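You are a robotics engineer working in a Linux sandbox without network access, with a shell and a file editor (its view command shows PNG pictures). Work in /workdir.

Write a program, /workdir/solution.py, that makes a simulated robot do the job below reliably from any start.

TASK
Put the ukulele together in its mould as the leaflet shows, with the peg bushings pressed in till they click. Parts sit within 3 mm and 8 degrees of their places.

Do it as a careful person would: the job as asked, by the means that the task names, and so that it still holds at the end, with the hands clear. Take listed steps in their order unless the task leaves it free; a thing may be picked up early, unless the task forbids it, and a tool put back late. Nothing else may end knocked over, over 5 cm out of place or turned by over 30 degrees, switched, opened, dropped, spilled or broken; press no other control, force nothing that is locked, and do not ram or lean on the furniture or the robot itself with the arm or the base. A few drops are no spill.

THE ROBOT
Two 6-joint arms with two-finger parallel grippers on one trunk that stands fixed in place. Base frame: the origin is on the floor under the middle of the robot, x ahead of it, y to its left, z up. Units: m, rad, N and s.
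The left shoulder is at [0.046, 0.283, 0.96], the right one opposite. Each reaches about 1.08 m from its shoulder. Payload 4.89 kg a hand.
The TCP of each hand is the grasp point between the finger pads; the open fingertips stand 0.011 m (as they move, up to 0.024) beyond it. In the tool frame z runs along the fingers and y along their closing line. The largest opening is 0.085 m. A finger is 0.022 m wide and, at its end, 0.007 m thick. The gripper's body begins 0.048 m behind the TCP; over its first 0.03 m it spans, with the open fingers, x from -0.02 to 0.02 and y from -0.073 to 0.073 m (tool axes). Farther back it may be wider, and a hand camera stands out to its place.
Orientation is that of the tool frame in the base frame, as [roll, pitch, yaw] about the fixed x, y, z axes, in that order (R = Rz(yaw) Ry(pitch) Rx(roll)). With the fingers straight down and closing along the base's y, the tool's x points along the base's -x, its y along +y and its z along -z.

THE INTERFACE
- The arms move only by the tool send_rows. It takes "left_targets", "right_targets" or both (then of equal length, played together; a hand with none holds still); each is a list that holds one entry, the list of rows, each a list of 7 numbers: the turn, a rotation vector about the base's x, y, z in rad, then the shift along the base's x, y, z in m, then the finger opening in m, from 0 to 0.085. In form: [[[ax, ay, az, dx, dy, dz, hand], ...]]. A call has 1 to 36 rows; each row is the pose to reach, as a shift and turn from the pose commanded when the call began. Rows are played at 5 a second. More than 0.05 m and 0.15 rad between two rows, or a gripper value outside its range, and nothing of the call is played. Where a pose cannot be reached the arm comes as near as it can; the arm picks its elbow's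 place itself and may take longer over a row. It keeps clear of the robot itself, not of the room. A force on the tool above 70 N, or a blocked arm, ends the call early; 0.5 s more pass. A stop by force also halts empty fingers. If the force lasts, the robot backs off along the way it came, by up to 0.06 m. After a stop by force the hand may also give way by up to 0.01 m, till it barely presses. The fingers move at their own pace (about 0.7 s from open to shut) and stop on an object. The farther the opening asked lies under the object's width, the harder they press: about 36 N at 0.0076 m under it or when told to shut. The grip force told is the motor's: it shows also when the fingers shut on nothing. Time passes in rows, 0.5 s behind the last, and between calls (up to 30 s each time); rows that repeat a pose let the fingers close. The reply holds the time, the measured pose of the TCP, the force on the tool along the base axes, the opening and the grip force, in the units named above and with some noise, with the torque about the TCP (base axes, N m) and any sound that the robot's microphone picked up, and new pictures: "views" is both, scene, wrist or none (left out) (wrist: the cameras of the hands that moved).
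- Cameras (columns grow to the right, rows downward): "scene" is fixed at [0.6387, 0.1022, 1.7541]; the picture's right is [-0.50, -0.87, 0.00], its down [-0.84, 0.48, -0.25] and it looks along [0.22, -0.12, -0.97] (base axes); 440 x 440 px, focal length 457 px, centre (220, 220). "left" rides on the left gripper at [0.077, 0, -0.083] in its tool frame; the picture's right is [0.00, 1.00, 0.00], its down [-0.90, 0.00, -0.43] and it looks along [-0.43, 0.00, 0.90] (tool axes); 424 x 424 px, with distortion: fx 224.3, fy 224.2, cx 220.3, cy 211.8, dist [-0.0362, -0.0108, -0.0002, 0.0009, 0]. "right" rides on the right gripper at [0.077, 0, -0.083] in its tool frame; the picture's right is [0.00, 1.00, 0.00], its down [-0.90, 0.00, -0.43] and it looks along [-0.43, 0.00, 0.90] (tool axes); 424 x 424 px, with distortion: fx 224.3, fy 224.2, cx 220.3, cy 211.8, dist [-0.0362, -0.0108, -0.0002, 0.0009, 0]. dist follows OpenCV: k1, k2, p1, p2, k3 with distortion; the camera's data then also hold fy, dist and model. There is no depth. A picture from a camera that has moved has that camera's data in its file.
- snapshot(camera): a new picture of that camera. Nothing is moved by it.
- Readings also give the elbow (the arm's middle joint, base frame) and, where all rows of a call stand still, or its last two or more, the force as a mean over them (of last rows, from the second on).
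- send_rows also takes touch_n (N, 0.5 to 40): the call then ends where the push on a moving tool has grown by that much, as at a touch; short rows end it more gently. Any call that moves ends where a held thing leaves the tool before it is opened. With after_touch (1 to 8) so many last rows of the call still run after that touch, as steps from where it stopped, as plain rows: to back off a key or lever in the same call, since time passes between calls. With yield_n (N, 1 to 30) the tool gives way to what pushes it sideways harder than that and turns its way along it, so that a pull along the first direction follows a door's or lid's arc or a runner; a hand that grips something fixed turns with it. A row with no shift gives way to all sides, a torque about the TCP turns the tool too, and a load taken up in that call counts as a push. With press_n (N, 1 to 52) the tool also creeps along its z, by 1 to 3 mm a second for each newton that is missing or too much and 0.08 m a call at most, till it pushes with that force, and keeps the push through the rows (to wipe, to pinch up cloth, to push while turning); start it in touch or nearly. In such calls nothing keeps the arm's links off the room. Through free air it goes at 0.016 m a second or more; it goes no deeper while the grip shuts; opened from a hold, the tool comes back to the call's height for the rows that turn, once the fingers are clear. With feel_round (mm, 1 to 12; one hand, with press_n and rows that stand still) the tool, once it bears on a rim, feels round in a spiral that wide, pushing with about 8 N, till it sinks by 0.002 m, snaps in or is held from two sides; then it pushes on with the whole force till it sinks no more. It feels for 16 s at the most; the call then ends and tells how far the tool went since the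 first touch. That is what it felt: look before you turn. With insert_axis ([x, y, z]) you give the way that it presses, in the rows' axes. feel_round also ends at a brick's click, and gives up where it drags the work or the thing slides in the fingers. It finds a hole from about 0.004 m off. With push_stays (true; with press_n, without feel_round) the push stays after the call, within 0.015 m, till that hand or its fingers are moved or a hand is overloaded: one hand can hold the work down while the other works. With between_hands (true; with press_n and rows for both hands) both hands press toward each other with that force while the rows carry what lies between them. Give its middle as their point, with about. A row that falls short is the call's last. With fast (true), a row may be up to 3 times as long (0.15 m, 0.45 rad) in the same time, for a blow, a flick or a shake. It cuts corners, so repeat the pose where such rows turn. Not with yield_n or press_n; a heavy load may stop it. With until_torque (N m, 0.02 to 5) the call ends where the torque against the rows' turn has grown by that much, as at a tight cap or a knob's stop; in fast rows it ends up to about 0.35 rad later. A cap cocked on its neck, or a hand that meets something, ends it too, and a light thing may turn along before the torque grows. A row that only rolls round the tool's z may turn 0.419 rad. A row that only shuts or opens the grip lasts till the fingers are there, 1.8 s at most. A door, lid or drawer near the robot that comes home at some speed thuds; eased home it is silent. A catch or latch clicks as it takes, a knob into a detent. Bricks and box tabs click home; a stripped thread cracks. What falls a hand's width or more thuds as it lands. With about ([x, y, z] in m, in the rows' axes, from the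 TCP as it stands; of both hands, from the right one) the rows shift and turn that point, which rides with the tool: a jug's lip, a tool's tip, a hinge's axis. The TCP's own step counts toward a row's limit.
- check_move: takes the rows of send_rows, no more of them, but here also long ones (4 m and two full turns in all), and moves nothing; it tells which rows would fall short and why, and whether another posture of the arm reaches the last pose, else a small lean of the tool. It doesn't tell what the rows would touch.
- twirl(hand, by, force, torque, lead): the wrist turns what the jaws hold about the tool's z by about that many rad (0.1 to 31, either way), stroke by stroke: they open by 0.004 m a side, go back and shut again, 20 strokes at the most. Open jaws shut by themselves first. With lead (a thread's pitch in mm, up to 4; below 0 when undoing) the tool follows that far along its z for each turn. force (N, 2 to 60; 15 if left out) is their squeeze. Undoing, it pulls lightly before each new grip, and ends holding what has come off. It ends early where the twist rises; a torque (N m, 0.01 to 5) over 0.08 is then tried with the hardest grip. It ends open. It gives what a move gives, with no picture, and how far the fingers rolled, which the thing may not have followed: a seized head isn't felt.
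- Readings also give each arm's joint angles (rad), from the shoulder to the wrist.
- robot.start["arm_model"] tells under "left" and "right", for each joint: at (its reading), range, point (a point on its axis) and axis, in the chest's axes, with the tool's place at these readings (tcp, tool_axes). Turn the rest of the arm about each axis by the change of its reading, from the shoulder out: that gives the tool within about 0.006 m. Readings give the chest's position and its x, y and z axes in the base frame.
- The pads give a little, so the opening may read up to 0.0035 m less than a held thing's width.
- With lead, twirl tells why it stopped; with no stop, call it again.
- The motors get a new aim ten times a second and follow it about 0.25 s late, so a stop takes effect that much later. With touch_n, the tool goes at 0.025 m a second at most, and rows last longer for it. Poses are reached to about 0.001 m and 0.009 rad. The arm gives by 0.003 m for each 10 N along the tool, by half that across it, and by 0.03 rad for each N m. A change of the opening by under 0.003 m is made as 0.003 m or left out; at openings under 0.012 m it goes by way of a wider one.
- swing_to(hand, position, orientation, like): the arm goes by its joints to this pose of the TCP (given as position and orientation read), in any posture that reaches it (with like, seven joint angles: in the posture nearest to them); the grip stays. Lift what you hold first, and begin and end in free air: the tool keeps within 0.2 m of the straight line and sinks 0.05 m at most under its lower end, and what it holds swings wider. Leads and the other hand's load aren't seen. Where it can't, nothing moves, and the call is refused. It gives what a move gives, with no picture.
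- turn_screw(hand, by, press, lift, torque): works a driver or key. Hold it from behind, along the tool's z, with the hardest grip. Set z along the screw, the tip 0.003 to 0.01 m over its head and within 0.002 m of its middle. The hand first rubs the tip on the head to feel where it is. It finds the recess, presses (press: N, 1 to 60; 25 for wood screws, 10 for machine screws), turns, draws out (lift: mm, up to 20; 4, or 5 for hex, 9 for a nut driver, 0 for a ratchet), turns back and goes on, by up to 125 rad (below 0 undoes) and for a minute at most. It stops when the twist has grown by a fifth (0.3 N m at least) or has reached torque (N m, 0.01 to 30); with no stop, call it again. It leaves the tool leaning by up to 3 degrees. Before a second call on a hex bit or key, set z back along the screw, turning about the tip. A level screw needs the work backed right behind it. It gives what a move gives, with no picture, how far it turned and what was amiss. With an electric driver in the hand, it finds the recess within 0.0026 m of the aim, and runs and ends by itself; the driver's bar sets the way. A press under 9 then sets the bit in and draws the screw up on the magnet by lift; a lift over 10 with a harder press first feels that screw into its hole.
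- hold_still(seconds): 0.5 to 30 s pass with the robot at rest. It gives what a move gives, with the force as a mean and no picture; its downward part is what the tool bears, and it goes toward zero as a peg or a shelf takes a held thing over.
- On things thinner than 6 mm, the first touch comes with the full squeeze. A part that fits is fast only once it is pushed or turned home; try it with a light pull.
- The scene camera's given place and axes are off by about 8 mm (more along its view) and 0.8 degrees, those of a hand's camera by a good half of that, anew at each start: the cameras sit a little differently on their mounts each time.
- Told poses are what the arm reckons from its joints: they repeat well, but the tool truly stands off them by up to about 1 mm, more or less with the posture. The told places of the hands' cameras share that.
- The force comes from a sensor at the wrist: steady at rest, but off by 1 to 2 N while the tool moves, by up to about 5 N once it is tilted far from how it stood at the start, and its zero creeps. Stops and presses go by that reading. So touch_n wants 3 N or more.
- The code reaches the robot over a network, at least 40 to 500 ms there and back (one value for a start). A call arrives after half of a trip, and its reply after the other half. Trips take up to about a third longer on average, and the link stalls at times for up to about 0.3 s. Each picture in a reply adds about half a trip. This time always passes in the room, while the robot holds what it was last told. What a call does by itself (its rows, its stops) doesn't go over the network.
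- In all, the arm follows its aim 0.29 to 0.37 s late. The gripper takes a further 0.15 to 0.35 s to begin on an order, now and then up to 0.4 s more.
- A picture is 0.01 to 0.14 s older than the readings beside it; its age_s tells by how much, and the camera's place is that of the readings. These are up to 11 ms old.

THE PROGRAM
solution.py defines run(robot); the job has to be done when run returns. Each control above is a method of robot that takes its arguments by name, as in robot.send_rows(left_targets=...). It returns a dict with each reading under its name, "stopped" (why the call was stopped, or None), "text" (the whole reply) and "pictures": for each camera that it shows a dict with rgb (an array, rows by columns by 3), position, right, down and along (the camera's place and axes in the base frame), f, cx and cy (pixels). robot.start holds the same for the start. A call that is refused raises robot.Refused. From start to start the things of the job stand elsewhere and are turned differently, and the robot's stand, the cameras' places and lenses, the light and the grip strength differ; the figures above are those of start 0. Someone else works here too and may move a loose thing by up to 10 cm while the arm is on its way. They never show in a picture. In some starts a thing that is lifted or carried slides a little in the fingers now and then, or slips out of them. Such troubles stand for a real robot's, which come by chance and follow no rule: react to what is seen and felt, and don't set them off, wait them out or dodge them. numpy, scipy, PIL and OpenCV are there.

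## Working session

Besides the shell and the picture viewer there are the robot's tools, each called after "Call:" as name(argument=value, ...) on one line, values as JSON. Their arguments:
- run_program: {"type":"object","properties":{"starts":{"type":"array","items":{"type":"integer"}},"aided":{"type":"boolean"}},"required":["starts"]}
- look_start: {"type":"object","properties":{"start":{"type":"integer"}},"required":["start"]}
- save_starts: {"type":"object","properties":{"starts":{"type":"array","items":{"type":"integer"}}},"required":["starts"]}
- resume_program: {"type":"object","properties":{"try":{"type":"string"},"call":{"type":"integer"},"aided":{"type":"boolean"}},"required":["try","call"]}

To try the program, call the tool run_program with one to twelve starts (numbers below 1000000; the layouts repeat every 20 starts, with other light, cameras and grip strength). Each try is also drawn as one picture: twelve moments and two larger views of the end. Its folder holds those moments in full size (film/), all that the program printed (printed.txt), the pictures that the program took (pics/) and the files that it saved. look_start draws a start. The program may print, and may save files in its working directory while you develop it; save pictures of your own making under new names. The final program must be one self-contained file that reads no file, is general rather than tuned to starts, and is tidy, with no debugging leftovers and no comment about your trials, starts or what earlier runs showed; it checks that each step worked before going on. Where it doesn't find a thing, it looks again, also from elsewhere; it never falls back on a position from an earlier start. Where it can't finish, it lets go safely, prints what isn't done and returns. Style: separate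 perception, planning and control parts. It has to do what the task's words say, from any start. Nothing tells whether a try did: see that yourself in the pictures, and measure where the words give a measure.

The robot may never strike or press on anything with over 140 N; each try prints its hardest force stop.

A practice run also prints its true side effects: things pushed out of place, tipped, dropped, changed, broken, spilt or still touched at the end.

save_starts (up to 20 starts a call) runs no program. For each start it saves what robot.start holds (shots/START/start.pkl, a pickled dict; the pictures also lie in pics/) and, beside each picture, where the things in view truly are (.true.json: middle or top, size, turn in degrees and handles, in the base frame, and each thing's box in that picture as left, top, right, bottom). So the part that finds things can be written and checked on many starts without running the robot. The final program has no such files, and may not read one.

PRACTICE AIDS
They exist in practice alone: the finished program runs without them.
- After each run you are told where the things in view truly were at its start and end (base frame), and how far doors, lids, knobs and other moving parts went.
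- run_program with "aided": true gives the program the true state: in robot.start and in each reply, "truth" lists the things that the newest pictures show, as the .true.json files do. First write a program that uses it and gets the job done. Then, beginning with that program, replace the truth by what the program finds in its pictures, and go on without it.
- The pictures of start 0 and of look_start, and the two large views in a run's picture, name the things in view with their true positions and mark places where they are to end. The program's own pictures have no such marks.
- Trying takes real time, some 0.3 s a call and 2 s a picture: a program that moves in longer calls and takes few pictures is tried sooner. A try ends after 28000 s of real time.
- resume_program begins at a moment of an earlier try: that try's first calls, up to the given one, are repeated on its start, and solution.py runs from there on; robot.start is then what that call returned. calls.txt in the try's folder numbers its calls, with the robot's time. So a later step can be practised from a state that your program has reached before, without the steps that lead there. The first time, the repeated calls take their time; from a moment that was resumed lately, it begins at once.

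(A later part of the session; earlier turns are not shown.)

```bash
cd /workdir/dev; cat rec.py
```

```text
# ---- dev: recorder, state, overlays
import pickle, time, traceback, os, sys
from PIL import Image, ImageDraw
np.set_printoptions(suppress=True, linewidth=200, precision=2)
class Recorder:
    def __init__(self, robot, base=0):
        self.robot, self.start, self.Refused, self.log, self.base, self.t = robot, robot.start, robot.Refused, [], base, 0
    def __getattr__(self, name):
        def call(**kw):
            reply = getattr(self.robot, name)(**kw)
            self.log.append((name, kw, reply)); self.t = reply.get('t', self.t)
            extra = [l for l in reply['text'].split('\n') if not l.startswith(('t:', 'left', 'right', 'chest')) and l.strip()]
            extra = [l for l in extra if 'as much as was asked' not in l and 'picture' not in l.lower()]
            if extra and name != 'snapshot': say('   !', ' '.join(extra)[:300])
            return reply
        return call
    @property
    def n(self): return self.base + len(self.log)
    def save(self):
        pickle.dump((self.start, self.log), open('log.pkl', 'wb'))
OUT = []; ROBOT = [None]
def say(*a):
    line = ' '.join(str(x) for x in a); OUT.append(line); open('trace.txt', 'a').write(line + '\n')
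KINDS = {k.name: k for k in Bench.SEARCH_ORDER + [MOULD, NECK.stand]}
KINDS['riser'], KINDS['riser2'] = SOUNDBOARD.stand, FRETBOARD.stand
def pack(o):
    if isinstance(o, Kind): return ('#kind', 'riser2' if o is FRETBOARD.stand else o.name)
    if isinstance(o, Picture): return ('#album', {k: pack(v) for k, v in o.__dict__.items() if k not in ('log', 'rgb')}, o.rgb.astype(np.uint8))
    if isinstance(o, Recorder): return ('#robot',)
    if type(o).__name__ in ('Pose', 'Arm', 'Kinematics', 'Bench', 'Thing', 'Job'):
        return ('#obj', type(o).__name__, {k: pack(v) for k, v in o.__dict__.items() if k not in ('reply', 'hold')})
    if isinstance(o, dict): return {pack(k): pack(v) for k, v in o.items()}
    if isinstance(o, list): return [pack(v) for v in o]
    return o
def unpack(o, robot):
    if isinstance(o, tuple) and o and isinstance(o[0], str) and o[0].startswith('#'):
        if o[0] == '#kind': return KINDS[o[1]]
        if o[0] == '#robot': return robot
        if o[0] == '#album':
            x = object.__new__(Picture); x.__dict__.update(unpack(o[1], robot)); x.rgb = np.float32(o[2]); x.log = np.log(cv2.GaussianBlur(x.rgb, (0, 0), 0.6) + 12); return x
        x = object.__new__(globals()[o[1]]); x.hold = None; x.free_moves = 0; x.holds = x.astray = False
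        x.__dict__.update({k: unpack(v, robot) for k, v in o[2].items()})
        if o[1] == 'Bench' and not hasattr(x, 'homes'):
            old = x.things; x.__init__(x.mould); x.things = []
            for t in old: x.add(t) if not t.seated else x.things.append(t)
        if o[1] == 'Job':
            x.models = {s: a.model for s, a in x.arms.items()}
            for m in x.models.values(): m.floor = x.bench.floor
        return x
    if isinstance(o, dict): return {unpack(k, robot): unpack(v, robot) for k, v in o.items()}
    if isinstance(o, list): return [unpack(v, robot) for v in o]
    return o
FITS = []
def overlay_image(pic, shape, pose, size=330):
    placed = pic.camera.inv @ pose; e = shape(placed.inv.p); al = pic.pixels(placed(e.point))
    al = al[np.all((al > 0) & (al < 424), 1)]
    e = e.only(pic.shows(pic.pixels(placed(e.point)))); at = np.zeros((0, 2)); ok = []
    if len(e.point):
        at, n = pic.normals(e, placed); off, w = pic.find_edges(at, n, e.tint, 1.5); ok = (abs(off) < .8) & (w > .2)
    if not len(al): al = np.array([[0, 0], [423, 423.]])
    c, r = (al.min(0) + al.max(0)) / 2, max(np.ptp(al, axis=0).max() / 2 + 8, 26); s = size / (2 * r)
    M = np.array([[s, 0, size / 2 - s * c[0]], [0, s, size / 2 - s * c[1]]])
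    o = cv2.warpAffine(pic.rgb, M, (size, size), flags=cv2.INTER_CUBIC)
    im = Image.fromarray((255 * (np.clip(o, 0, 255) / 255) ** .7).astype(np.uint8)); d = ImageDraw.Draw(im)
    for p, k in zip(at @ M[:, :2].T + M[:, 2], ok): d.ellipse([p[0] - 1, p[1] - 1, p[0] + 1, p[1] + 1], fill=(0, 255, 255) if k else (255, 0, 255))
    return im
_refit = refit
def refit(shape, pose, pivot, pictures, prior, spans=(4, 2.5, 1.5, 1.5), start=None):
    out, fit = _refit(shape, pose, pivot, pictures, prior, spans, start)
    who = sys._getframe(1).f_code.co_name
    if who.startswith(('measure', 'relocate')):
        say('  ', who, fit.values * 1e3, 'm%.2f a%.2f n%d' % (fit.match, agreement(pictures[-1], shape, out), fit.seen))
        for pic in pictures:
            im = overlay_image(pic, shape, out); ImageDraw.Draw(im).text((2, 2), '%s %.2f' % (who, fit.match), fill='yellow'); FITS.append(im)
    return out, fit
def flush(name):
    if FITS:
        M = Image.new('RGB', (330 * min(len(FITS), 5), 330 * ((len(FITS) + 4) // 5)))
        for k, im in enumerate(FITS): M.paste(im, (330 * (k % 5), 330 * (k // 5)))
        M.save(name + '.png'); FITS.clear()
_feel, _settle, _fingers = Arm.feel, Arm.settle, Arm.fingers
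def feel(self, step, force=3.0, pace=0.004):
    p = self.pose; r = _feel(self, step, force, pace)
    say('   feel', force, 'asked %.1f' % (step[2] * 1e3), 'went', (self.pose.p - p.p) * 1e3, r, 'F', self.force, 'w', self.opening, *['h %.2f' % (1e3 * (self.pose(hand_cloud(8)[0])[:, 2].min() - s(BUSHING.corners)[:, 2].max())) for s in ROBOT[1:]]); return r
def settle(self, target, keys, play, along=None):
    n = self.robot.n; _settle(self, target, keys, play, along)
    say('   settle', self.robot.n - n, ((self.pose(keys) - target(keys)) * 1e3).ravel())
def fingers(self, opening):
    _fingers(self, opening); say('   fingers', round(opening * 1e3, 1), self.opening * 1e3, 'F', self.force)
Arm.feel, Arm.settle, Arm.fingers = feel, settle, fingers
def begin(robot, state=None):
    robot = ROBOT[0] = Recorder(robot)
    if state:
        n, o = pickle.load(open(state, 'rb')); robot.base = n
        return robot, unpack(o, robot)
    job = Job(robot); job.survey()
    say('missing', [k.name for k in Bench.SEARCH_ORDER if job.bench.missing(k)])
    return robot, job
def checkpoint(robot, job, k):
    pickle.dump((robot.n, pack(job)), open('state%02d.pkl' % k, 'wb'))
_round = Arm.feel_round
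def feel_round(self, *a, **k):
    p = self.pose; t = self.robot.t; _round(self, *a, **k); say('   round', a, 'went', (self.pose.p - p.p) * 1e3, 'F', self.force, 'dt %.1f' % (self.robot.t - t))
Arm.feel_round = feel_round
_push = Arm.push
def push(self, *a, **k):
    p = self.pose; r = _push(self, *a, **k); say('   push', a[:2], 'went', (self.pose.p - p.p) * 1e3, 'F', self.force, r); return r
Arm.push = push
_lower = Job.lower
def lower(self, step, seat, width):
    r = _lower(self, step, seat, width); say('   lower', r, seat.inv(self.hold.pose.p) * 1e3); return r
Job.lower = lower

def gd(g, pose):
    T = pose @ g.tool; return '%s %s w%d lean%.0f az%.0f' % ('A' if T.R[2, 0] > 0 else 'B', np.round(g.tool.inv(g.point)[0] * 1e3) if g.cost else np.round(g.pinch.point[:2]), g.pinch.width, np.degrees(np.arccos(-.99999*T.R[2, 2])), np.degrees(bearing(T.R[:, 2])))
def pd(t): return '%s %s yaw%.1f up%s' % (t.kind.name, (t.middle * 1e3).round(1), np.degrees(bearing(t.pose.R[:, 1])) - 90, t.pose.R[2].round(2))
_fit = Job.fit
def fit(self, step, thing, host, plan):
    say('  plan', plan.side, pd(thing), '|', gd(plan.fetch or plan.grip, thing.pose), '|', gd(plan.grip, plan.goal), 'call', self.robot.n); _fit(self, step, thing, host, plan)
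Job.fit = fit
_ferry, _shove = Job.ferry, Job.shove
def td(T): return 'lean%.0f az%.0f' % (np.degrees(np.arccos(-.99999*T.R[2, 2])), np.degrees(bearing(T.R[:, 2])))
def ferry(self, arm, brace, plan):
    say('  ferry', pd(brace), td(plan.tool), 'roll%.0f' % np.degrees(np.arcsin(abs(plan.tool.R[2, 1]))), 'call', self.robot.n); _ferry(self, arm, brace, plan)
def shove(self, arm, brace, poses):
    say('  shove', pd(brace), td(poses[0]), (poses[-1].p - poses[0].p) * 1e3, 'call', self.robot.n); _shove(self, arm, brace, poses)
Job.ferry, Job.shove = ferry, shove
_sight = Job.sight
def sight(self):
    before = self.hold.pose; kind = self.hold.thing.kind; arm = self.hold.arm
    try: return _sight(self)
    finally:
        after = self.hold.pose; T = [t for t in self.robot.log[-1][2].get('truth', []) if kind.name.split()[-1] in t['name']]
        m0, m1 = before(kind.middle), after(kind.middle); T = sorted(T, key=lambda t: np.linalg.norm(t['centre'] - m0))[:1]
        say('   sight moved', (m1 - m0) * 1e3, np.degrees(turn_vector(after.R @ before.R.T)), *[('truth', np.round((t['centre'] - m1) * 1e3, 1).tolist(), t['tilt'], round(np.degrees(after.tilt))) for t in T])
Job.sight = sight

CASES = []
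_look = Arm.look
def look(self):
    p = _look(self); p.call = len(self.robot.log) - 1; return p
Arm.look = look
def frozen(o):
    if isinstance(o, Picture): return ('#pic', getattr(o, 'call', None), pack(o.camera), pack(o.tool), o.opening, np.packbits(o.clear))
    if isinstance(o, Step): return ('#step', o.kind.name, o.place)
    if isinstance(o, list): return [frozen(v) for v in o]
    if isinstance(o, Shape) or callable(o) and not isinstance(o, Pose): return None
    return pack(o)
def cased(f):
    def g(*a):
        n = len(CASES); args = [frozen(v) for v in a]; r = f(*a); CASES.append((f.__name__, STEP[0], args, pack(r))); return r
    g.__name__ = f.__name__; return g
STEP = [0]
measure_held, measure_host, measure_seated, relocate = map(cased, (measure_held, measure_host, measure_seated, relocate))
_save = Recorder.save
def save(self):
    _save(self); pickle.dump(CASES, open('cases.pkl', 'wb'))
Recorder.save = save
def truth_of(robot, kind, near):
    T = [t for m, _, r in robot.log[-6:] if m == 'snapshot' for t in r.get('truth', []) if kind.name.split()[-1] in t['name'].split()[-1]]
    return [(np.round(np.array(t['centre']) * 1e3).tolist(), t['yaw'], t['tilt']) for t in sorted(T, key=lambda t: np.linalg.norm((t['centre'] - near)[:2]))[:1]]
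_rediscover = rediscover
def rediscover(pictures, kind, bench, around, seat, reach, propped=False):
    t0 = time.process_time(); r = _rediscover(pictures, kind, bench, around, seat, reach, propped)
    say('   found %.2f' % r[0], r[1] and pd(r[1]), r[1] and r[1].astray, 'TRUTH', truth_of(ROBOT[0], kind, r[1].middle if r[1] else around), 'around', around * 1e3, 'cpu %.0f' % (time.process_time() - t0), 'call', ROBOT[0].n)
    if r[1]:
        im = overlay_image(pictures[0], r[1].shape, r[1].pose); ImageDraw.Draw(im).text((2, 2), 'found %.2f' % r[0], fill='yellow'); FITS.append(im)
    return r
_pinch = Job.pinch
def pinch(self, arm, *a):
    _pinch(self, arm, *a); self.robot.pinched = (self.robot.t, arm.pose.p)
Job.pinch = pinch
_let_go = Job.let_go
def let_go(self, planner):
    t, p = self.robot.__dict__.get('pinched', (0, 0)); arm = self.arms[self.working]
    if self.hold and not self.hold.arm.holds: say('  SLIP', planner.kind.name, 'after %.1f s' % (self.robot.t - t), (arm.held_at.p - p) * 1e3, 'call', self.robot.n)
    return _let_go(self, planner)
Job.let_go = let_go
_detour = Planner.detour
def detour(self):
    t0 = time.process_time(); plan = _detour(self)
    say('  detour', pd(self.thing), plan and (plan.side, gd(plan.grip, self.thing.pose), gd(plan.grip, plan.goal), pd(Thing(self.kind, plan.goal))), 'cpu %.0f' % (time.process_time() - t0)); return plan
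Planner.detour = detour
_rock = Job.rock_in
def rock_in(self, step, seat, short):
    r = _rock(self, step, seat, short); say('   rock', r, seat.inv(self.hold.pose.p) * 1e3); return r
Job.rock_in = rock_in
_press_home = Job.press_home
def press_home(self, arm, seat):
    ROBOT[1:] = [seat]
    try: _press_home(self, arm, seat)
    finally: del ROBOT[1:]
Job.press_home = press_home
```

Call:
run_program(starts=[161,163,164,166,167,168,171,172,173,174,178,179], aided=true)

```text
start 161: the program ran to its end; ended at 1593 s after 685 calls; force stops 1, the hardest at 70 N; side effects: none; picture: runs/042_start161/film.png
truly, at the start (base frame, m): short brace middle [1.021, 0.163, 0.753], turned -9.0 degrees; long brace middle [1.06, 0.087, 0.754], turned 0.0 degrees; soundboard middle [0.757, 0.241, 0.756], turned -90.0 degrees; ukulele neck middle [0.885, 0.194, 0.768], turned -90.0 degrees; fretboard middle [0.713, -0.131, 0.754], turned -94.0 degrees; bridge middle [0.71, 0.07, 0.744], turned 3.0 degrees; tuning peg middle [0.813, 0.055, 0.769], turned -90.0 degrees; tuning peg middle [0.813, 0.013, 0.769], turned -90.0 degrees; tuning peg middle [0.813, -0.029, 0.769], turned -90.0 degrees; tuning peg middle [0.813, -0.071, 0.769], turned -90.0 degrees; string nut middle [0.777, -0.115, 0.756], turned 0.0 degrees; saddle middle [0.777, -0.2, 0.756], turned 0.0 degrees; peg bushing middle [0.807, -0.11, 0.759], turned -87.0 degrees; peg bushing middle [0.808, -0.151, 0.759], turned -87.0 degrees; peg bushing middle [0.805, -0.19, 0.759], turned -98.0 degrees; peg bushing middle [0.814, -0.224, 0.759], turned -85.0 degrees
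truly, at the end (base frame, m): soundboard middle [0.959, -0.126, 0.808], turned -90.0 degrees; ukulele neck middle [0.96, 0.134, 0.783], turned -90.0 degrees; fretboard middle [0.96, 0.07, 0.809], turned -90.0 degrees; bridge middle [0.959, -0.164, 0.811], turned -90.0 degrees; tuning peg middle [0.975, 0.22, 0.791], turned -90.0 degrees; tuning peg middle [0.976, 0.257, 0.791], turned -90.0 degrees; tuning peg middle [0.945, 0.257, 0.791], turned -90.0 degrees; tuning peg middle [0.945, 0.22, 0.791], turned -90.0 degrees; string nut middle [0.963, 0.187, 0.811], turned 90.0 degrees; saddle middle [0.959, -0.158, 0.816], turned 90.0 degrees; peg bushing middle [0.975, 0.256, 0.802], turned -106.0 degrees; peg bushing middle [0.945, 0.256, 0.802], turned -65.0 degrees; peg bushing middle [0.945, 0.219, 0.802], turned -86.0 degrees; peg bushing middle [0.975, 0.219, 0.802], turned -36.0 degrees; dome knob middle [0.697, 0.414, 0.749], turned -90.0 degrees; knurled nut middle [0.691, 0.522, 0.755], turned -90.0 degrees
failed []

start 163: the program did not end by itself; ended at 982 s after 412 calls; force stops 0; side effects: none; picture: runs/042_start163/film.png
truly, at the start (base frame, m): short brace middle [1.012, 0.141, 0.746], turned 1.0 degrees; long brace middle [1.062, 0.135, 0.754], turned 4.0 degrees; soundboard middle [0.757, 0.241, 0.756], turned -90.0 degrees; ukulele neck middle [0.885, 0.194, 0.768], turned -90.0 degrees; fretboard middle [0.699, -0.129, 0.754], turned -97.0 degrees; bridge middle [0.685, 0.059, 0.744], turned -15.0 degrees; tuning peg middle [0.813, 0.055, 0.769], turned -90.0 degrees; tuning peg middle [0.813, -0.029, 0.769], turned -90.0 degrees; tuning peg middle [0.813, -0.071, 0.769], turned -90.0 degrees; string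 nut middle [0.777, -0.115, 0.756], turned 0.0 degrees; saddle middle [0.777, -0.2, 0.756], turned 0.0 degrees; peg bushing middle [0.813, -0.109, 0.759], turned -96.0 degrees; peg bushing middle [0.805, -0.157, 0.759], turned -82.0 degrees; peg bushing middle [0.805, -0.195, 0.759], turned -103.0 degrees; peg bushing middle [0.813, -0.231, 0.759], turned -90.0 degrees; dome knob middle [0.697, 0.414, 0.749], turned -90.0 degrees
truly, at the end (base frame, m): soundboard middle [0.96, -0.125, 0.808], turned -90.0 degrees; ukulele neck middle [0.96, 0.134, 0.783], turned -90.0 degrees; fretboard middle [0.96, 0.072, 0.809], turned -90.0 degrees; bridge middle [0.96, -0.163, 0.811], turned -90.0 degrees; tuning peg middle [0.975, 0.22, 0.791], turned -90.0 degrees; tuning peg middle [0.975, 0.257, 0.791], turned -90.0 degrees; tuning peg middle [0.945, 0.22, 0.791], turned -90.0 degrees; tuning peg middle [0.945, 0.257, 0.791], turned -90.0 degrees; string nut middle [0.962, 0.189, 0.811], turned 90.0 degrees; saddle middle [0.959, -0.158, 0.816], turned 90.0 degrees; peg bushing middle [0.976, 0.257, 0.802], turned -68.0 degrees; peg bushing middle [0.946, 0.257, 0.802], turned -79.0 degrees; peg bushing middle [0.976, 0.22, 0.802], turned -81.0 degrees; peg bushing middle [0.946, 0.22, 0.802], turned -52.0 degrees; green patch lead middle [0.828, -0.331, 0.743]; dome knob middle [0.697, 0.414, 0.749], turned -90.0 degrees

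start 164: the program ran to its end; ended at 1281 s after 515 calls; force stops 0; side effects: none; picture: runs/042_start164/film.png
truly, at the start (base frame, m): short brace middle [1.009, 0.115, 0.746], turned -3.0 degrees; long brace middle [1.065, 0.115, 0.754], turned 0.0 degrees; soundboard middle [0.757, 0.241, 0.756], turned -90.0 degrees; ukulele neck middle [0.885, 0.194, 0.768], turned -90.0 degrees; fretboard middle [0.701, -0.131, 0.754], turned -90.0 degrees; bridge middle [0.712, 0.068, 0.744], turned 31.0 degrees; tuning peg middle [0.813, 0.055, 0.769], turned -90.0 degrees; tuning peg middle [0.813, 0.013, 0.769], turned -90.0 degrees; tuning peg middle [0.813, -0.029, 0.769], turned -90.0 degrees; tuning peg middle [0.813, -0.071, 0.769], turned -90.0 degrees; string nut middle [0.777, -0.115, 0.756], turned 0.0 degrees; saddle middle [0.777, -0.2, 0.756], turned 0.0 degrees; peg bushing middle [0.813, -0.11, 0.759], turned -98.0 degrees; peg bushing middle [0.808, -0.154, 0.759], turned -71.0 degrees; peg bushing middle [0.819, -0.186, 0.759], turned -84.0 degrees; peg bushing middle [0.812, -0.223, 0.759], turned -87.0 degrees
truly, at the end (base frame, m): soundboard middle [0.959, -0.125, 0.808], turned -90.0 degrees; ukulele neck middle [0.96, 0.133, 0.783], turned -90.0 degrees; fretboard middle [0.96, 0.071, 0.809], turned -90.0 degrees; bridge middle [0.959, -0.164, 0.811], turned -90.0 degrees; tuning peg middle [0.975, 0.219, 0.791], turned -90.0 degrees; bridge pin middle [0.952, -0.169, 0.808], turned -122.0 degrees; tuning peg middle [0.946, 0.219, 0.791], turned -90.0 degrees; tuning peg middle [0.945, 0.256, 0.791], turned -90.0 degrees; tuning peg middle [0.975, 0.256, 0.791], turned -90.0 degrees; string nut middle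 [0.96, 0.188, 0.811], turned 90.0 degrees; saddle middle [0.958, -0.158, 0.816], turned 90.0 degrees; peg bushing middle [0.975, 0.256, 0.802], turned -71.0 degrees; peg bushing middle [0.975, 0.219, 0.802], turned -32.0 degrees; peg bushing middle [0.945, 0.256, 0.802], turned -29.0 degrees; peg bushing middle [0.945, 0.219, 0.802], turned -65.0 degrees; dome knob middle [0.697, 0.414, 0.749], turned -90.0 degrees
failed []

start 166: the program ran to its end; ended at 1465 s after 588 calls; force stops 0; side effects: none; picture: runs/042_start166/film.png
truly, at the start (base frame, m): short brace middle [1.007, 0.163, 0.746], turned -7.0 degrees; long brace middle [1.068, 0.146, 0.754], turned 1.0 degrees; soundboard middle [0.757, 0.241, 0.756], turned -90.0 degrees; ukulele neck middle [0.885, 0.194, 0.768], turned -90.0 degrees; fretboard middle [0.701, -0.131, 0.754], turned -90.0 degrees; bridge middle [0.683, 0.065, 0.744], turned 5.0 degrees; tuning peg middle [0.813, 0.055, 0.769], turned -90.0 degrees; tuning peg middle [0.813, -0.071, 0.769], turned -90.0 degrees; string nut middle [0.777, -0.115, 0.756], turned 0.0 degrees; saddle middle [0.777, -0.2, 0.756], turned 0.0 degrees; peg bushing middle [0.813, -0.159, 0.759], turned -90.0 degrees; peg bushing middle [0.8, -0.229, 0.759], turned -91.0 degrees; green plug middle [0.715, -0.308, 0.746], turned 90.0 degrees; green plug middle [0.715, -0.352, 0.746], turned 90.0 degrees; orange plug middle [0.715, -0.398, 0.746], turned 90.0 degrees; orange plug middle [0.715, -0.442, 0.746], turned 90.0 degrees
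truly, at the end (base frame, m): soundboard middle [0.96, -0.126, 0.808], turned -90.0 degrees; ukulele neck middle [0.961, 0.133, 0.783], turned -90.0 degrees; fretboard middle [0.961, 0.071, 0.809], turned -90.0 degrees; bridge middle [0.96, -0.165, 0.811], turned -90.0 degrees; tuning peg middle [0.945, 0.257, 0.791], turned -90.0 degrees; tuning peg middle [0.975, 0.257, 0.791], turned -90.0 degrees; tuning peg middle [0.945, 0.22, 0.791], turned -90.0 degrees; tuning peg middle [0.975, 0.22, 0.791], turned -90.0 degrees; string nut middle [0.96, 0.188, 0.811], turned 90.0 degrees; peg bushing middle [0.946, 0.256, 0.802], turned -53.0 degrees; peg bushing middle [0.976, 0.256, 0.802], turned -71.0 degrees; peg bushing middle [0.976, 0.219, 0.802], turned -64.0 degrees; peg bushing middle [0.946, 0.219, 0.802], turned -62.0 degrees; dome knob middle [0.697, 0.414, 0.749], turned -90.0 degrees; orange plug middle [0.715, -0.398, 0.746], turned 90.0 degrees; orange plug middle [0.715, -0.442, 0.746], turned 90.0 degrees
failed []

start 167: the program did not end by itself; ended at 1020 s after 380 calls; force stops 0; side effects: none; picture: runs/042_start167/film.png
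truly, at the start (base frame, m): short brace middle [1.011, 0.162, 0.746], turned 5.0 degrees; long brace middle [1.074, 0.122, 0.751], turned -9.0 degrees; soundboard middle [0.752, 0.241, 0.756], turned -92.0 degrees; ukulele neck middle [0.885, 0.194, 0.768], turned -90.0 degrees; fretboard middle [0.701, -0.131, 0.754], turned -90.0 degrees; bridge middle [0.685, 0.051, 0.744], turned 0.0 degrees; tuning peg middle [0.813, 0.055, 0.769], turned -90.0 degrees; tuning peg middle [0.813, 0.013, 0.769], turned -90.0 degrees; tuning peg middle [0.813, -0.071, 0.769], turned -90.0 degrees; string nut middle [0.777, -0.115, 0.756], turned 0.0 degrees; saddle middle [0.777, -0.2, 0.756], turned 0.0 degrees; peg bushing middle [0.806, -0.127, 0.759], turned -98.0 degrees; peg bushing middle [0.818, -0.165, 0.759], turned -88.0 degrees; green plug middle [0.715, -0.308, 0.746], turned 90.0 degrees; green plug middle [0.715, -0.352, 0.746], turned 90.0 degrees; orange plug middle [0.715, -0.398, 0.746], turned 90.0 degrees
truly, at the end (base frame, m): long brace middle [1.075, 0.166, 0.743], turned -90.0 degrees; soundboard middle [0.96, -0.125, 0.808], turned -90.0 degrees; ukulele neck middle [0.96, 0.134, 0.783], turned -90.0 degrees; fretboard middle [0.701, -0.131, 0.754], turned -90.0 degrees; bridge middle [0.685, 0.051, 0.744], turned 0.0 degrees; bridge pin middle [0.777, 0.06, 0.759], turned -90.0 degrees; bridge pin middle [0.777, 0.026, 0.759], turned -90.0 degrees; bridge pin middle [0.777, -0.008, 0.759], turned -90.0 degrees; bridge pin middle [0.777, -0.042, 0.759], turned -90.0 degrees; string nut middle [0.777, -0.115, 0.756], turned 0.0 degrees; saddle middle [0.777, -0.2, 0.756], turned 0.0 degrees; peg bushing middle [0.806, -0.127, 0.759], turned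 -98.0 degrees; peg bushing middle [0.818, -0.165, 0.759], turned -88.0 degrees; peg bushing middle [0.814, -0.028, 0.757], turned -85.0 degrees; peg bushing middle [0.813, -0.231, 0.759], turned -90.0 degrees; orange plug middle [0.715, -0.398, 0.746], turned 90.0 degrees

start 168: the program ran to its end; ended at 1428 s after 564 calls; force stops 0; side effects: none; picture: runs/042_start168/film.png
truly, at the start (base frame, m): short brace middle [1.019, 0.175, 0.746], turned -16.0 degrees; long brace middle [1.071, 0.112, 0.754], turned 9.0 degrees; soundboard middle [0.757, 0.241, 0.756], turned -90.0 degrees; ukulele neck middle [0.885, 0.194, 0.768], turned -90.0 degrees; fretboard middle [0.701, -0.131, 0.754], turned -90.0 degrees; bridge middle [0.724, 0.039, 0.744], turned 2.0 degrees; tuning peg middle [0.813, 0.055, 0.769], turned -90.0 degrees; bridge pin middle [0.777, 0.06, 0.759], turned -90.0 degrees; tuning peg middle [0.813, 0.013, 0.769], turned -90.0 degrees; bridge pin middle [0.777, 0.026, 0.759], turned -90.0 degrees; tuning peg middle [0.813, -0.029, 0.769], turned -90.0 degrees; bridge pin middle [0.777, -0.008, 0.759], turned -90.0 degrees; tuning peg middle [0.813, -0.071, 0.769], turned -90.0 degrees; bridge pin middle [0.777, -0.042, 0.759], turned -90.0 degrees; string nut middle [0.777, -0.115, 0.756], turned 0.0 degrees; saddle middle [0.777, -0.2, 0.756], turned 0.0 degrees
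truly, at the end (base frame, m): soundboard middle [0.961, -0.124, 0.808], turned -89.0 degrees; ukulele neck middle [0.961, 0.134, 0.783], turned -90.0 degrees; fretboard middle [0.961, 0.072, 0.809], turned -90.0 degrees; bridge middle [0.962, -0.163, 0.811], turned -88.0 degrees; tuning peg middle [0.946, 0.257, 0.791], turned -90.0 degrees; tuning peg middle [0.976, 0.257, 0.791], turned -90.0 degrees; tuning peg middle [0.946, 0.22, 0.791], turned -90.0 degrees; tuning peg middle [0.975, 0.22, 0.791], turned -89.0 degrees; bridge pin middle [0.941, -0.169, 0.808], turned -104.0 degrees; string nut middle [0.96, 0.189, 0.811], turned 90.0 degrees; saddle middle [0.962, -0.157, 0.816], turned 92.0 degrees; peg bushing middle [0.976, 0.257, 0.802], turned -40.0 degrees; peg bushing middle [0.946, 0.257, 0.802], turned -16.0 degrees; peg bushing middle [0.976, 0.22, 0.802], turned -36.0 degrees; peg bushing middle [0.946, 0.22, 0.802], turned -77.0 degrees; dome knob middle [0.697, 0.414, 0.749], turned -90.0 degrees
failed []

start 171: the program ran to its end; ended at 2329 s after 864 calls; force stops 0; side effects: none; picture: runs/042_start171/film.png
truly, at the start (base frame, m): short brace middle [1.023, 0.144, 0.753], turned -6.0 degrees; long brace middle [1.08, 0.134, 0.746], turned -1.0 degrees; soundboard middle [0.757, 0.241, 0.756], turned -90.0 degrees; ukulele neck middle [0.885, 0.194, 0.768], turned -90.0 degrees; fretboard middle [0.701, -0.131, 0.754], turned -90.0 degrees; bridge middle [0.679, 0.044, 0.744], turned 21.0 degrees; tuning peg middle [0.813, 0.055, 0.769], turned -90.0 degrees; bridge pin middle [0.777, 0.06, 0.759], turned -90.0 degrees; tuning peg middle [0.813, 0.013, 0.769], turned -90.0 degrees; bridge pin middle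 [0.777, 0.026, 0.759], turned -90.0 degrees; tuning peg middle [0.813, -0.029, 0.769], turned -90.0 degrees; bridge pin middle [0.777, -0.008, 0.759], turned -90.0 degrees; tuning peg middle [0.813, -0.071, 0.769], turned -90.0 degrees; bridge pin middle [0.777, -0.042, 0.759], turned -90.0 degrees; string nut middle [0.777, -0.115, 0.756], turned 0.0 degrees; saddle middle [0.777, -0.2, 0.756], turned 0.0 degrees
truly, at the end (base frame, m): soundboard middle [0.961, -0.124, 0.808], turned -89.0 degrees; ukulele neck middle [0.96, 0.134, 0.783], turned -90.0 degrees; fretboard middle [0.961, 0.071, 0.809], turned -90.0 degrees; bridge middle [0.962, -0.162, 0.811], turned -89.0 degrees; string nut middle [0.704, 0.265, 0.744], turned -90.0 degrees; saddle middle [0.962, -0.156, 0.816], turned 91.0 degrees; dome knob middle [0.697, 0.414, 0.749], turned -90.0 degrees; orange plug middle [0.715, -0.398, 0.746], turned 90.0 degrees; orange plug middle [0.715, -0.442, 0.746], turned 90.0 degrees; green plug middle [0.715, -0.352, 0.746], turned 90.0 degrees; green plug middle [0.715, -0.308, 0.746], turned 90.0 degrees; white plug middle [0.715, -0.488, 0.746], turned 90.0 degrees; dome knob middle [0.749, 0.414, 0.749], turned -90.0 degrees; output jack middle [0.753, 0.474, 0.755], turned -90.0 degrees; potentiometer middle [0.75, 0.528, 0.758], turned -90.0 degrees; white plug middle [0.715, -0.532, 0.746], turned 90.0 degrees
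failed [14]

start 172: the program ran to its end; ended at 1214 s after 512 calls; force stops 0; side effects: none; picture: runs/042_start172/film.png
truly, at the start (base frame, m): short brace middle [1.022, 0.141, 0.753], turned -6.0 degrees; long brace middle [1.08, 0.168, 0.746], turned 16.0 degrees; soundboard middle [0.757, 0.241, 0.756], turned -90.0 degrees; ukulele neck middle [0.885, 0.194, 0.768], turned -90.0 degrees; fretboard middle [0.71, -0.125, 0.754], turned -95.0 degrees; bridge middle [0.68, 0.066, 0.744], turned -23.0 degrees; tuning peg middle [0.813, 0.055, 0.769], turned -90.0 degrees; bridge pin middle [0.777, 0.06, 0.759], turned -90.0 degrees; tuning peg middle [0.813, 0.013, 0.769], turned -90.0 degrees; tuning peg middle [0.813, -0.071, 0.769], turned -90.0 degrees; string nut middle [0.777, -0.115, 0.756], turned 0.0 degrees; saddle middle [0.777, -0.2, 0.756], turned 0.0 degrees; peg bushing middle [0.815, -0.152, 0.759], turned -95.0 degrees; peg bushing middle [0.801, -0.198, 0.759], turned -83.0 degrees; peg bushing middle [0.813, -0.231, 0.759], turned -90.0 degrees; green plug middle [0.715, -0.308, 0.746], turned 90.0 degrees
truly, at the end (base frame, m): soundboard middle [0.961, -0.124, 0.808], turned -89.0 degrees; ukulele neck middle [0.96, 0.134, 0.783], turned -90.0 degrees; fretboard middle [0.96, 0.072, 0.809], turned -90.0 degrees; bridge middle [0.962, -0.162, 0.811], turned -88.0 degrees; tuning peg middle [0.945, 0.22, 0.791], turned -90.0 degrees; tuning peg middle [0.975, 0.22, 0.791], turned -90.0 degrees; tuning peg middle [0.975, 0.257, 0.791], turned -90.0 degrees; tuning peg middle [0.945, 0.257, 0.791], turned -90.0 degrees; bridge pin middle [0.984, -0.167, 0.808], turned -88.0 degrees; string nut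 middle [0.959, 0.189, 0.811], turned 90.0 degrees; saddle middle [0.962, -0.156, 0.816], turned 92.0 degrees; peg bushing middle [0.946, 0.257, 0.802], turned -65.0 degrees; peg bushing middle [0.976, 0.257, 0.802], turned -59.0 degrees; peg bushing middle [0.976, 0.22, 0.802], turned -77.0 degrees; peg bushing middle [0.946, 0.22, 0.802], turned -68.0 degrees; dome knob middle [0.697, 0.414, 0.749], turned -90.0 degrees
failed []

start 173: the program ran to its end; ended at 1406 s after 467 calls; force stops 0; side effects: none; picture: runs/042_start173/film.png
truly, at the start (base frame, m): short brace middle [1.018, 0.142, 0.753], turned -8.0 degrees; long brace middle [1.059, 0.13, 0.754], turned -6.0 degrees; soundboard middle [0.757, 0.241, 0.756], turned -90.0 degrees; ukulele neck middle [0.885, 0.194, 0.768], turned -90.0 degrees; fretboard middle [0.699, -0.128, 0.754], turned -88.0 degrees; bridge middle [0.715, 0.066, 0.744], turned 1.0 degrees; tuning peg middle [0.813, -0.029, 0.769], turned -90.0 degrees; tuning peg middle [0.813, -0.071, 0.769], turned -90.0 degrees; string nut middle [0.777, -0.115, 0.756], turned 0.0 degrees; saddle middle [0.777, -0.2, 0.756], turned 0.0 degrees; green plug middle [0.716, -0.308, 0.746], turned 90.0 degrees; dome knob middle [0.697, 0.414, 0.749], turned -90.0 degrees; green plug middle [0.716, -0.352, 0.746], turned 90.0 degrees; dome knob middle [0.749, 0.414, 0.749], turned -90.0 degrees
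truly, at the end (base frame, m): soundboard middle [0.961, -0.123, 0.808], turned -89.0 degrees; ukulele neck middle [0.96, 0.135, 0.783], turned -90.0 degrees; fretboard middle [0.96, 0.072, 0.809], turned -90.0 degrees; bridge middle [0.962, -0.161, 0.811], turned -89.0 degrees; tuning peg middle [0.945, 0.257, 0.791], turned -89.0 degrees; tuning peg middle [0.975, 0.257, 0.791], turned -90.0 degrees; tuning peg middle [0.975, 0.22, 0.791], turned -89.0 degrees; tuning peg middle [0.945, 0.22, 0.791], turned -88.0 degrees; bridge pin middle [0.983, -0.166, 0.808], turned -89.0 degrees; string nut middle [0.96, 0.19, 0.811], turned 90.0 degrees; peg bushing middle [0.975, 0.258, 0.802], turned -61.0 degrees; peg bushing middle [0.975, 0.221, 0.802], turned -69.0 degrees; peg bushing middle [0.945, 0.258, 0.802], turned -62.0 degrees; peg bushing middle [0.945, 0.221, 0.802], turned -129.0 degrees; dome knob middle [0.697, 0.414, 0.749], turned -90.0 degrees; orange plug middle [0.716, -0.398, 0.746], turned 90.0 degrees
failed []

start 174: the program ran to its end; ended at 1226 s after 438 calls; force stops 0; side effects: none; picture: runs/042_start174/film.png
truly, at the start (base frame, m): short brace middle [1.009, 0.115, 0.743], turned 2.0 degrees; long brace middle [1.072, 0.14, 0.754], turned -4.0 degrees; soundboard middle [0.757, 0.241, 0.756], turned -90.0 degrees; ukulele neck middle [0.885, 0.194, 0.768], turned -90.0 degrees; fretboard middle [0.701, -0.131, 0.754], turned -90.0 degrees; bridge middle [0.683, 0.065, 0.744], turned 27.0 degrees; tuning peg middle [0.813, 0.013, 0.769], turned -90.0 degrees; tuning peg middle [0.813, -0.029, 0.769], turned -90.0 degrees; bridge pin middle [0.777, -0.008, 0.759], turned -90.0 degrees; tuning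 peg middle [0.813, -0.071, 0.769], turned -90.0 degrees; bridge pin middle [0.777, -0.042, 0.759], turned -90.0 degrees; string nut middle [0.777, -0.115, 0.756], turned 0.0 degrees; saddle middle [0.777, -0.2, 0.756], turned 0.0 degrees; peg bushing middle [0.808, -0.118, 0.759], turned -101.0 degrees; peg bushing middle [0.821, -0.157, 0.759], turned -81.0 degrees; peg bushing middle [0.813, -0.195, 0.759], turned -90.0 degrees
truly, at the end (base frame, m): soundboard middle [0.96, -0.126, 0.808], turned -90.0 degrees; ukulele neck middle [0.885, 0.188, 0.768], turned -90.0 degrees; fretboard middle [0.701, -0.131, 0.754], turned -90.0 degrees; bridge middle [0.683, 0.065, 0.744], turned 27.0 degrees; tuning peg middle [0.975, 0.219, 0.791], turned -90.0 degrees; bridge pin middle [0.777, 0.06, 0.759], turned -90.0 degrees; tuning peg middle [0.946, 0.256, 0.791], turned -90.0 degrees; bridge pin middle [0.777, 0.026, 0.759], turned -90.0 degrees; tuning peg middle [0.945, 0.219, 0.791], turned -89.0 degrees; bridge pin middle [0.777, -0.008, 0.759], turned -90.0 degrees; tuning peg middle [0.976, 0.275, 0.783], turned 1.0 degrees; bridge pin middle [0.777, -0.042, 0.759], turned -90.0 degrees; string nut middle [0.777, -0.115, 0.756], turned 0.0 degrees; saddle middle [0.777, -0.2, 0.756], turned 0.0 degrees; peg bushing middle [0.808, -0.118, 0.759], turned -101.0 degrees; peg bushing middle [0.821, -0.157, 0.759], turned -81.0 degrees
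failed [7]

start 178: the program ran to its end; ended at 1198 s after 504 calls; force stops 0; side effects: none; picture: runs/042_start178/film.png
truly, at the start (base frame, m): short brace middle [1.027, 0.117, 0.754], turned -3.0 degrees; long brace middle [1.069, 0.109, 0.754], turned 4.0 degrees; soundboard middle [0.757, 0.241, 0.756], turned -90.0 degrees; ukulele neck middle [0.885, 0.194, 0.768], turned -90.0 degrees; fretboard middle [0.701, -0.131, 0.754], turned -90.0 degrees; bridge middle [0.686, 0.049, 0.744], turned -12.0 degrees; tuning peg middle [0.813, 0.055, 0.769], turned -90.0 degrees; bridge pin middle [0.777, 0.06, 0.759], turned -90.0 degrees; tuning peg middle [0.813, 0.013, 0.769], turned -90.0 degrees; bridge pin middle [0.777, 0.026, 0.759], turned -90.0 degrees; tuning peg middle [0.813, -0.029, 0.769], turned -90.0 degrees; bridge pin middle [0.777, -0.008, 0.759], turned -90.0 degrees; tuning peg middle [0.813, -0.071, 0.769], turned -90.0 degrees; bridge pin middle [0.777, -0.042, 0.759], turned -90.0 degrees; string nut middle [0.777, -0.115, 0.756], turned 0.0 degrees; saddle middle [0.777, -0.2, 0.756], turned 0.0 degrees
truly, at the end (base frame, m): soundboard middle [0.96, -0.125, 0.808], turned -90.0 degrees; ukulele neck middle [0.96, 0.134, 0.783], turned -90.0 degrees; fretboard middle [0.96, 0.071, 0.809], turned -90.0 degrees; bridge middle [0.96, -0.163, 0.811], turned -90.0 degrees; tuning peg middle [0.946, 0.257, 0.791], turned -90.0 degrees; bridge pin middle [0.967, -0.169, 0.808], turned -90.0 degrees; tuning peg middle [0.945, 0.22, 0.791], turned -90.0 degrees; tuning peg middle [0.975, 0.257, 0.791], turned -90.0 degrees; tuning peg middle [0.975, 0.22, 0.791], turned -90.0 degrees; string nut middle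 [0.96, 0.188, 0.811], turned 90.0 degrees; peg bushing middle [0.976, 0.257, 0.802], turned -52.0 degrees; peg bushing middle [0.946, 0.257, 0.802], turned -41.0 degrees; peg bushing middle [0.976, 0.22, 0.802], turned -26.0 degrees; peg bushing middle [0.946, 0.22, 0.802], turned -59.0 degrees; dome knob middle [0.697, 0.414, 0.749], turned -90.0 degrees; orange plug middle [0.716, -0.398, 0.746], turned 90.0 degrees
failed []

start 179: the program ran to its end; ended at 1675 s after 631 calls; force stops 0; side effects: none; picture: runs/042_start179/film.png
truly, at the start (base frame, m): short brace middle [1.022, 0.173, 0.752], turned -7.0 degrees; long brace middle [1.073, 0.103, 0.752], turned -9.0 degrees; soundboard middle [0.752, 0.242, 0.756], turned -93.0 degrees; ukulele neck middle [0.885, 0.194, 0.768], turned -90.0 degrees; fretboard middle [0.704, -0.129, 0.754], turned -92.0 degrees; bridge middle [0.686, 0.059, 0.744], turned 22.0 degrees; tuning peg middle [0.813, 0.055, 0.769], turned -90.0 degrees; tuning peg middle [0.813, 0.013, 0.769], turned -90.0 degrees; tuning peg middle [0.813, -0.029, 0.769], turned -90.0 degrees; tuning peg middle [0.813, -0.071, 0.769], turned -90.0 degrees; string nut middle [0.777, -0.115, 0.756], turned 0.0 degrees; saddle middle [0.777, -0.2, 0.756], turned 0.0 degrees; green plug middle [0.715, -0.308, 0.746], turned 90.0 degrees; green plug middle [0.715, -0.352, 0.746], turned 90.0 degrees; orange plug middle [0.715, -0.398, 0.746], turned 90.0 degrees; orange plug middle [0.715, -0.442, 0.746], turned 90.0 degrees
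truly, at the end (base frame, m): soundboard middle [0.961, -0.124, 0.808], turned -89.0 degrees; ukulele neck middle [0.961, 0.135, 0.783], turned -90.0 degrees; fretboard middle [0.961, 0.072, 0.809], turned -90.0 degrees; bridge middle [0.961, -0.162, 0.811], turned -89.0 degrees; tuning peg middle [0.946, 0.257, 0.791], turned -90.0 degrees; tuning peg middle [0.976, 0.257, 0.791], turned -90.0 degrees; tuning peg middle [0.975, 0.22, 0.791], turned -90.0 degrees; tuning peg middle [0.946, 0.22, 0.791], turned -90.0 degrees; string nut middle [0.96, 0.189, 0.811], turned 90.0 degrees; saddle middle [0.962, -0.156, 0.816], turned 91.0 degrees; peg bushing middle [0.976, 0.257, 0.802], turned -95.0 degrees; peg bushing middle [0.946, 0.257, 0.802], turned -123.0 degrees; peg bushing middle [0.946, 0.22, 0.802], turned -67.0 degrees; peg bushing middle [0.976, 0.22, 0.802], turned -74.0 degrees; dome knob middle [0.697, 0.414, 0.749], turned -90.0 degrees; knurled nut middle [0.691, 0.522, 0.755], turned -90.0 degrees
failed []
```

```bash
cd /workdir/runs; for s in 163 167; do ls 042_start$s | head -50 | tr '\n' ' '; tail -5 042_start$s/printed.txt; grep STEP 042_start$s/trace.txt | tail -2; tail -3 042_start$s/trace.txt | cut -c1-200; done; dmesg 2>/dev/null | tail -3; for d in 042_start*; do echo "== $d $(grep STEP $d/trace.txt | tail -1)"; grep -E "STEP|PRINT|SLIP|CRASH" $d/trace.txt | awk '/STEP/{s=$2} !/STEP/{print s": "$0}' | cut -c1-150; done
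```

```text
calls.txt film film.png fit00.png fit01.png fit02.png fit03.png fit04.png fit05.png fit06.png fit07.png fit08.png fit09.png fit10.png fit11.png fit12.png fit13.png fit14.png pics printed.txt solution.py state00.pkl state01.pkl state02.pkl state03.pkl state04.pkl state05.pkl state06.pkl state07.pkl state08.pkl state09.pkl state10.pkl state11.pkl state12.pkl state13.pkl state14.pkl state15.pkl trace.txt STEP 14 nut call 371 t 851.1 cpu 93 MB 370
STEP 15 saddle call 392 t 894.5 cpu 95 MB 370
   push (1, 9) went [-0.1 -0.1  0. ] F [ 1.4 -0.6  2.3] 
   lower True [ 0.36 -0.52  0.3 ]
   fingers 12.0 11.9 F [ 0.5 -1.3 -0.5]
calls.txt film film.png fit00.png fit01.png fit02.png fit03.png fit04.png fit05.png fit06.png fit07.png pics printed.txt solution.py state00.pkl state01.pkl state02.pkl state03.pkl state04.pkl state05.pkl state06.pkl state07.pkl state08.pkl trace.txt STEP 7 neck call 348 t 954.4 cpu 289 MB 366
STEP 8 peg bushing call 366 t 989.6 cpu 291 MB 375
PRINT peg bushing: the part slipped out of the fingers
  SLIP peg bushing after 5.7 s [-11.3 209.1   6.5] call 372
   fingers 12.0 12.1 F [ 0.7  0.2 -1.1]
== 042_start161 STEP 19 bridge pin call 670 t 1561.0 cpu 308 MB 463
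7: PRINT neck: stopped in row 7 (left hand): the force on the tool passed its limit at 70 N (the readings are from after the stop); the commanded pose
7: PRINT neck: the part slipped out of the fingers
7: PRINT neck: the part slipped out of the fingers
7:   SLIP neck after 2.8 s [ 0.4 14.  46.4] call 384
== 042_start163 STEP 15 saddle call 392 t 894.5 cpu 95 MB 370
== 042_start164 STEP 19 bridge pin call 502 t 1250.5 cpu 245 MB 380
2: PRINT soundboard: the part slipped out of the fingers
2:   SLIP soundboard after 6.0 s [  91.6 -179.4   67.5] call 147
== 042_start166 STEP 19 bridge pin call 566 t 1422.7 cpu 235 MB 401
7: PRINT neck: the neck does not go in
== 042_start167 STEP 8 peg bushing call 366 t 989.6 cpu 291 MB 375
1: PRINT long brace: the long brace is out of reach
1: PRINT long brace: the fingers missed the long brace
1: PRINT long brace: the long brace is out of reach
1: PRINT long brace: the fingers missed the long brace
1: PRINT TROUBLE 1 the long brace could not be put in
8: PRINT peg bushing: the part slipped out of the fingers
8:   SLIP peg bushing after 5.7 s [-11.3 209.1   6.5] call 372
== 042_start168 STEP 19 bridge pin call 543 t 1387.6 cpu 232 MB 398
1: PRINT long brace: the long brace has moved
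== 042_start171 STEP 19 bridge pin call 849 t 2292.3 cpu 425 MB 608
9: PRINT peg bushing: the bushing does not drop into its hole
9: PRINT peg bushing: the bushing did not click
13: PRINT bridge: the bridge is not in the fingers
13: PRINT bridge: the part slipped out of the fingers
14: PRINT nut: the nut is not in the fingers
14: PRINT nut: the part slipped out of the fingers
14:   SLIP nut after 2.4 s [-15.5 -27.7   6.7] call 688
14: PRINT nut: the part slipped out of the fingers
14:   SLIP nut after 9.7 s [-17.8 -15.7   5.6] call 706
14: PRINT nut: the nut is not in the fingers
14: PRINT TROUBLE 14 the nut could not be put in
== 042_start172 STEP 19 bridge pin call 494 t 1177.0 cpu 184 MB 371
7: PRINT neck: the neck does not go in
== 042_start173 STEP 19 bridge pin call 453 t 1366.7 cpu 159 MB 358
== 042_start174 STEP 7 neck call 285 t 809.7 cpu 114 MB 314
7: PRINT neck: the neck does not go in
7: PRINT neck: the neck does not go in
7: PRINT neck: the neck does not go in
7: PRINT neck: the neck does not go in
7: PRINT TROUBLE 7 the neck could not be put in
== 042_start178 STEP 19 bridge pin call 480 t 1136.1 cpu 195 MB 375
1: PRINT long brace: the long brace has moved
== 042_start179 STEP 19 bridge pin call 615 t 1638.0 cpu 285 MB 423
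1: PRINT long brace: the part slipped out of the fingers
1:   SLIP long brace after 2.1 s [-33.4 -23.3  43.3] call 135
1: PRINT long brace: the part slipped out of the fingers
1:   SLIP long brace after 11.1 s [-275.2  108.1   18.2] call 152
3: PRINT tuning peg: the part slipped out of the fingers
3:   SLIP tuning peg after 2.7 s [46.8 18.8 45.6] call 208
```

```bash
cat /sys/fs/cgroup/memory.events /sys/fs/cgroup/memory.max 2>/dev/null; cd /workdir/runs; awk '/STEP 7/,/STEP 8/' 042_start161/trace.txt | cut -c1-260
```

```text
STEP 7 neck call 352 t 851.0 cpu 239 MB 345
  plan left neck [885.1 193.9 767.4] yaw-89.9 up[ 0.01 -0.    1.  ] | A [-100    0] w40 lean42 az-90 | A [-100    0] w40 lean42 az-90 call 352
   relocate [-0.31  0.29 -0.02 -1.02  9.38 -1.11] m0.89 a0.94 n436
   feel 4 asked -0.0 went [0.  0.  0.1] False F [ 0.8  1.  -0.7] w 0.0544
   fingers 0.0 40.800000000000004 F [ 1.   0.8 -0.5]
   measure_held [ 0.63 -0.09 -0.24  2.25  2.13  0.96] m0.98 a0.97 n100
   sight moved [ 0.54 -0.74 -0.32] [-0.24  0.23  0.04] ('truth', [-0.9, -0.3, 1.0], 1, 1)
   measure_host [-0.    0.07 -0.1   0.05  0.02  1.46] m1.00 a1.00 n23
   settle 1 [-0.23  0.27 -0.29]
   feel 3 asked -12.6 went [ -0.2  -0.5 -12.1] False F [ 0.8  1.1 -2.1] w 0.0408
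   feel 3 asked -13.0 went [  0.1  -0.8 -12.4] False F [ 0.6  1.3 -1.5] w 0.0408
   feel 4 asked -30.5 went [ -0.1  -1.  -16.4] True F [ 1.3  0.  -2.3] w 0.0408
   lower False [ 0.43 -0.42 13.42]
   ! stops so far: 1, the hardest at 70 N stopped in row 7 (left hand): the force on the tool passed its limit at 70 N (the readings are from after the stop); the commanded pose is now the measured one
PRINT neck: stopped in row 7 (left hand): the force on the tool passed its limit at 70 N (the readings are from after the stop); the commanded pose is now the measured one
   ! stops so far: 1, the hardest at 70 N stopped in row 8 (left hand): the held thing left the tool; the commanded pose is now the measured one
PRINT neck: the part slipped out of the fingers
   ! stops so far: 1, the hardest at 70 N
   fingers 35.6 36.0 F [ 1.4  0.5 -0.9]
   ! stops so far: 1, the hardest at 70 N
   ! stops so far: 1, the hardest at 70 N
   ! stops so far: 1, the hardest at 70 N
   ! stops so far: 1, the hardest at 70 N
   found 0.91 neck [959.7 135.3 798.1] yaw-90.0 up[-0.06  0.    1.  ] True TRUTH [([960.0, 135.0, 800.0], -90.0, 3)] around [946.13 141.42 848.22] cpu 12 call 376
  plan left neck [959.7 135.3 798.1] yaw-90.0 up[-0.06  0.    1.  ] | A [-100    0] w40 lean38 az-90 | A [-100    0] w40 lean41 az-90 call 376
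   ! stops so far: 1, the hardest at 70 N
   ! stops so far: 1, the hardest at 70 N
   relocate [-0.04  0.32  0.27  1.25  2.85 -0.66] m0.91 a0.95 n436
   ! stops so far: 1, the hardest at 70 N
   ! stops so far: 1, the hardest at 70 N
   feel 4 asked 0.1 went [0.  0.  0.1] False F [ 1.2  1.2 -0.7] w 0.0541
   ! stops so far: 1, the hardest at 70 N
   fingers 0.0 40.800000000000004 F [ 0.4  1.4 -0.4]
   ! stops so far: 1, the hardest at 70 N stopped in row 10 (left hand): the held thing left the tool; the commanded pose is now the measured one
PRINT neck: the part slipped out of the fingers
  SLIP neck after 2.8 s [ 0.4 14.  46.4] call 384
   ! stops so far: 1, the hardest at 70 N
   fingers 12.0 12.0 F [ 0.8  0.7 -0.8]
   ! stops so far: 1, the hardest at 70 N
   ! stops so far: 1, the hardest at 70 N
   ! stops so far: 1, the hardest at 70 N
   ! stops so far: 1, the hardest at 70 N
   found 0.97 neck [960.  135.2 781.2] yaw-89.9 up[ 0. -0.  1.] True TRUTH [([960.0, 135.0, 783.0], -90.0, 0)] around [960.42 148.29 843.66] cpu 37 call 392
  plan left neck [960.  135.2 781.2] yaw-89.9 up[ 0. -0.  1.] | A [-115    0] w39 lean38 az-90 | A [-115    0] w39 lean38 az-90 call 392
   ! stops so far: 1, the hardest at 70 N
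   ! stops so far: 1, the hardest at 70 N
   relocate [ 0.19  0.47  0.15  0.15 -5.31 -2.91] m0.85 a0.88 n426
   ! stops so far: 1, the hardest at 70 N
   ! stops so far: 1, the hardest at 70 N
   feel 4 asked 0.1 went [ 0.  -0.1  0.3] False F [ 0.7  0.6 -0.6] w 0.0541
   ! stops so far: 1, the hardest at 70 N
   fingers 0.0 40.0 F [ 0.6  0.8 -0.2]
   ! stops so far: 1, the hardest at 70 N
   measure_held [ 0.68 -0.08 -0.21 -1.1  -4.75 -3.  ] m0.91 a0.89 n110
   sight moved [ 0.56 -0.53 -0.1 ] [ 0.18  0.03 -0.11] ('truth', [-0.1, 0.3, 1.2], 0, 0)
   measure_host [-0.    0.03 -0.13  0.    0.02 -0.14] m1.00 a1.00 n20
   ! stops so far: 1, the hardest at 70 N
   ! stops so far: 1, the hardest at 70 N
   settle 1 [-0.02  0.01 -0.19]
   ! stops so far: 1, the hardest at 70 N
   feel 3 asked -12.6 went [  0.1  -0.4 -12.2] False F [ 0.5  1.2 -1.4] w 0.04
   ! stops so far: 1, the hardest at 70 N
   feel 3 asked -13.0 went [  0.3  -0.4 -13.4] False F [ 0.5  1.1 -2.2] w 0.04
   ! stops so far: 1, the hardest at 70 N
   feel 4 asked -30.5 went [  0.1   0.2 -29.4] False F [0.7 0.9 0.7] w 0.04
   lower True [-1.01  0.5  -0.6 ]
   ! stops so far: 1, the hardest at 70 N
   fingers 46.0 46.1 F [ 1.   1.  -0.8]
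   ! stops so far: 1, the hardest at 70 N
   ! stops so far: 1, the hardest at 70 N
   measure_host [ 0.   -0.71  0.01 -0.51 -0.24 -0.06] m1.00 a1.00 n99
   measure_seated [ 0.32  0.99  0.02 -0.63 -3.31 -2.39] m0.83 a0.87 n243
STEP 8 peg bushing call 410 t 985.6 cpu 292 MB 372
```

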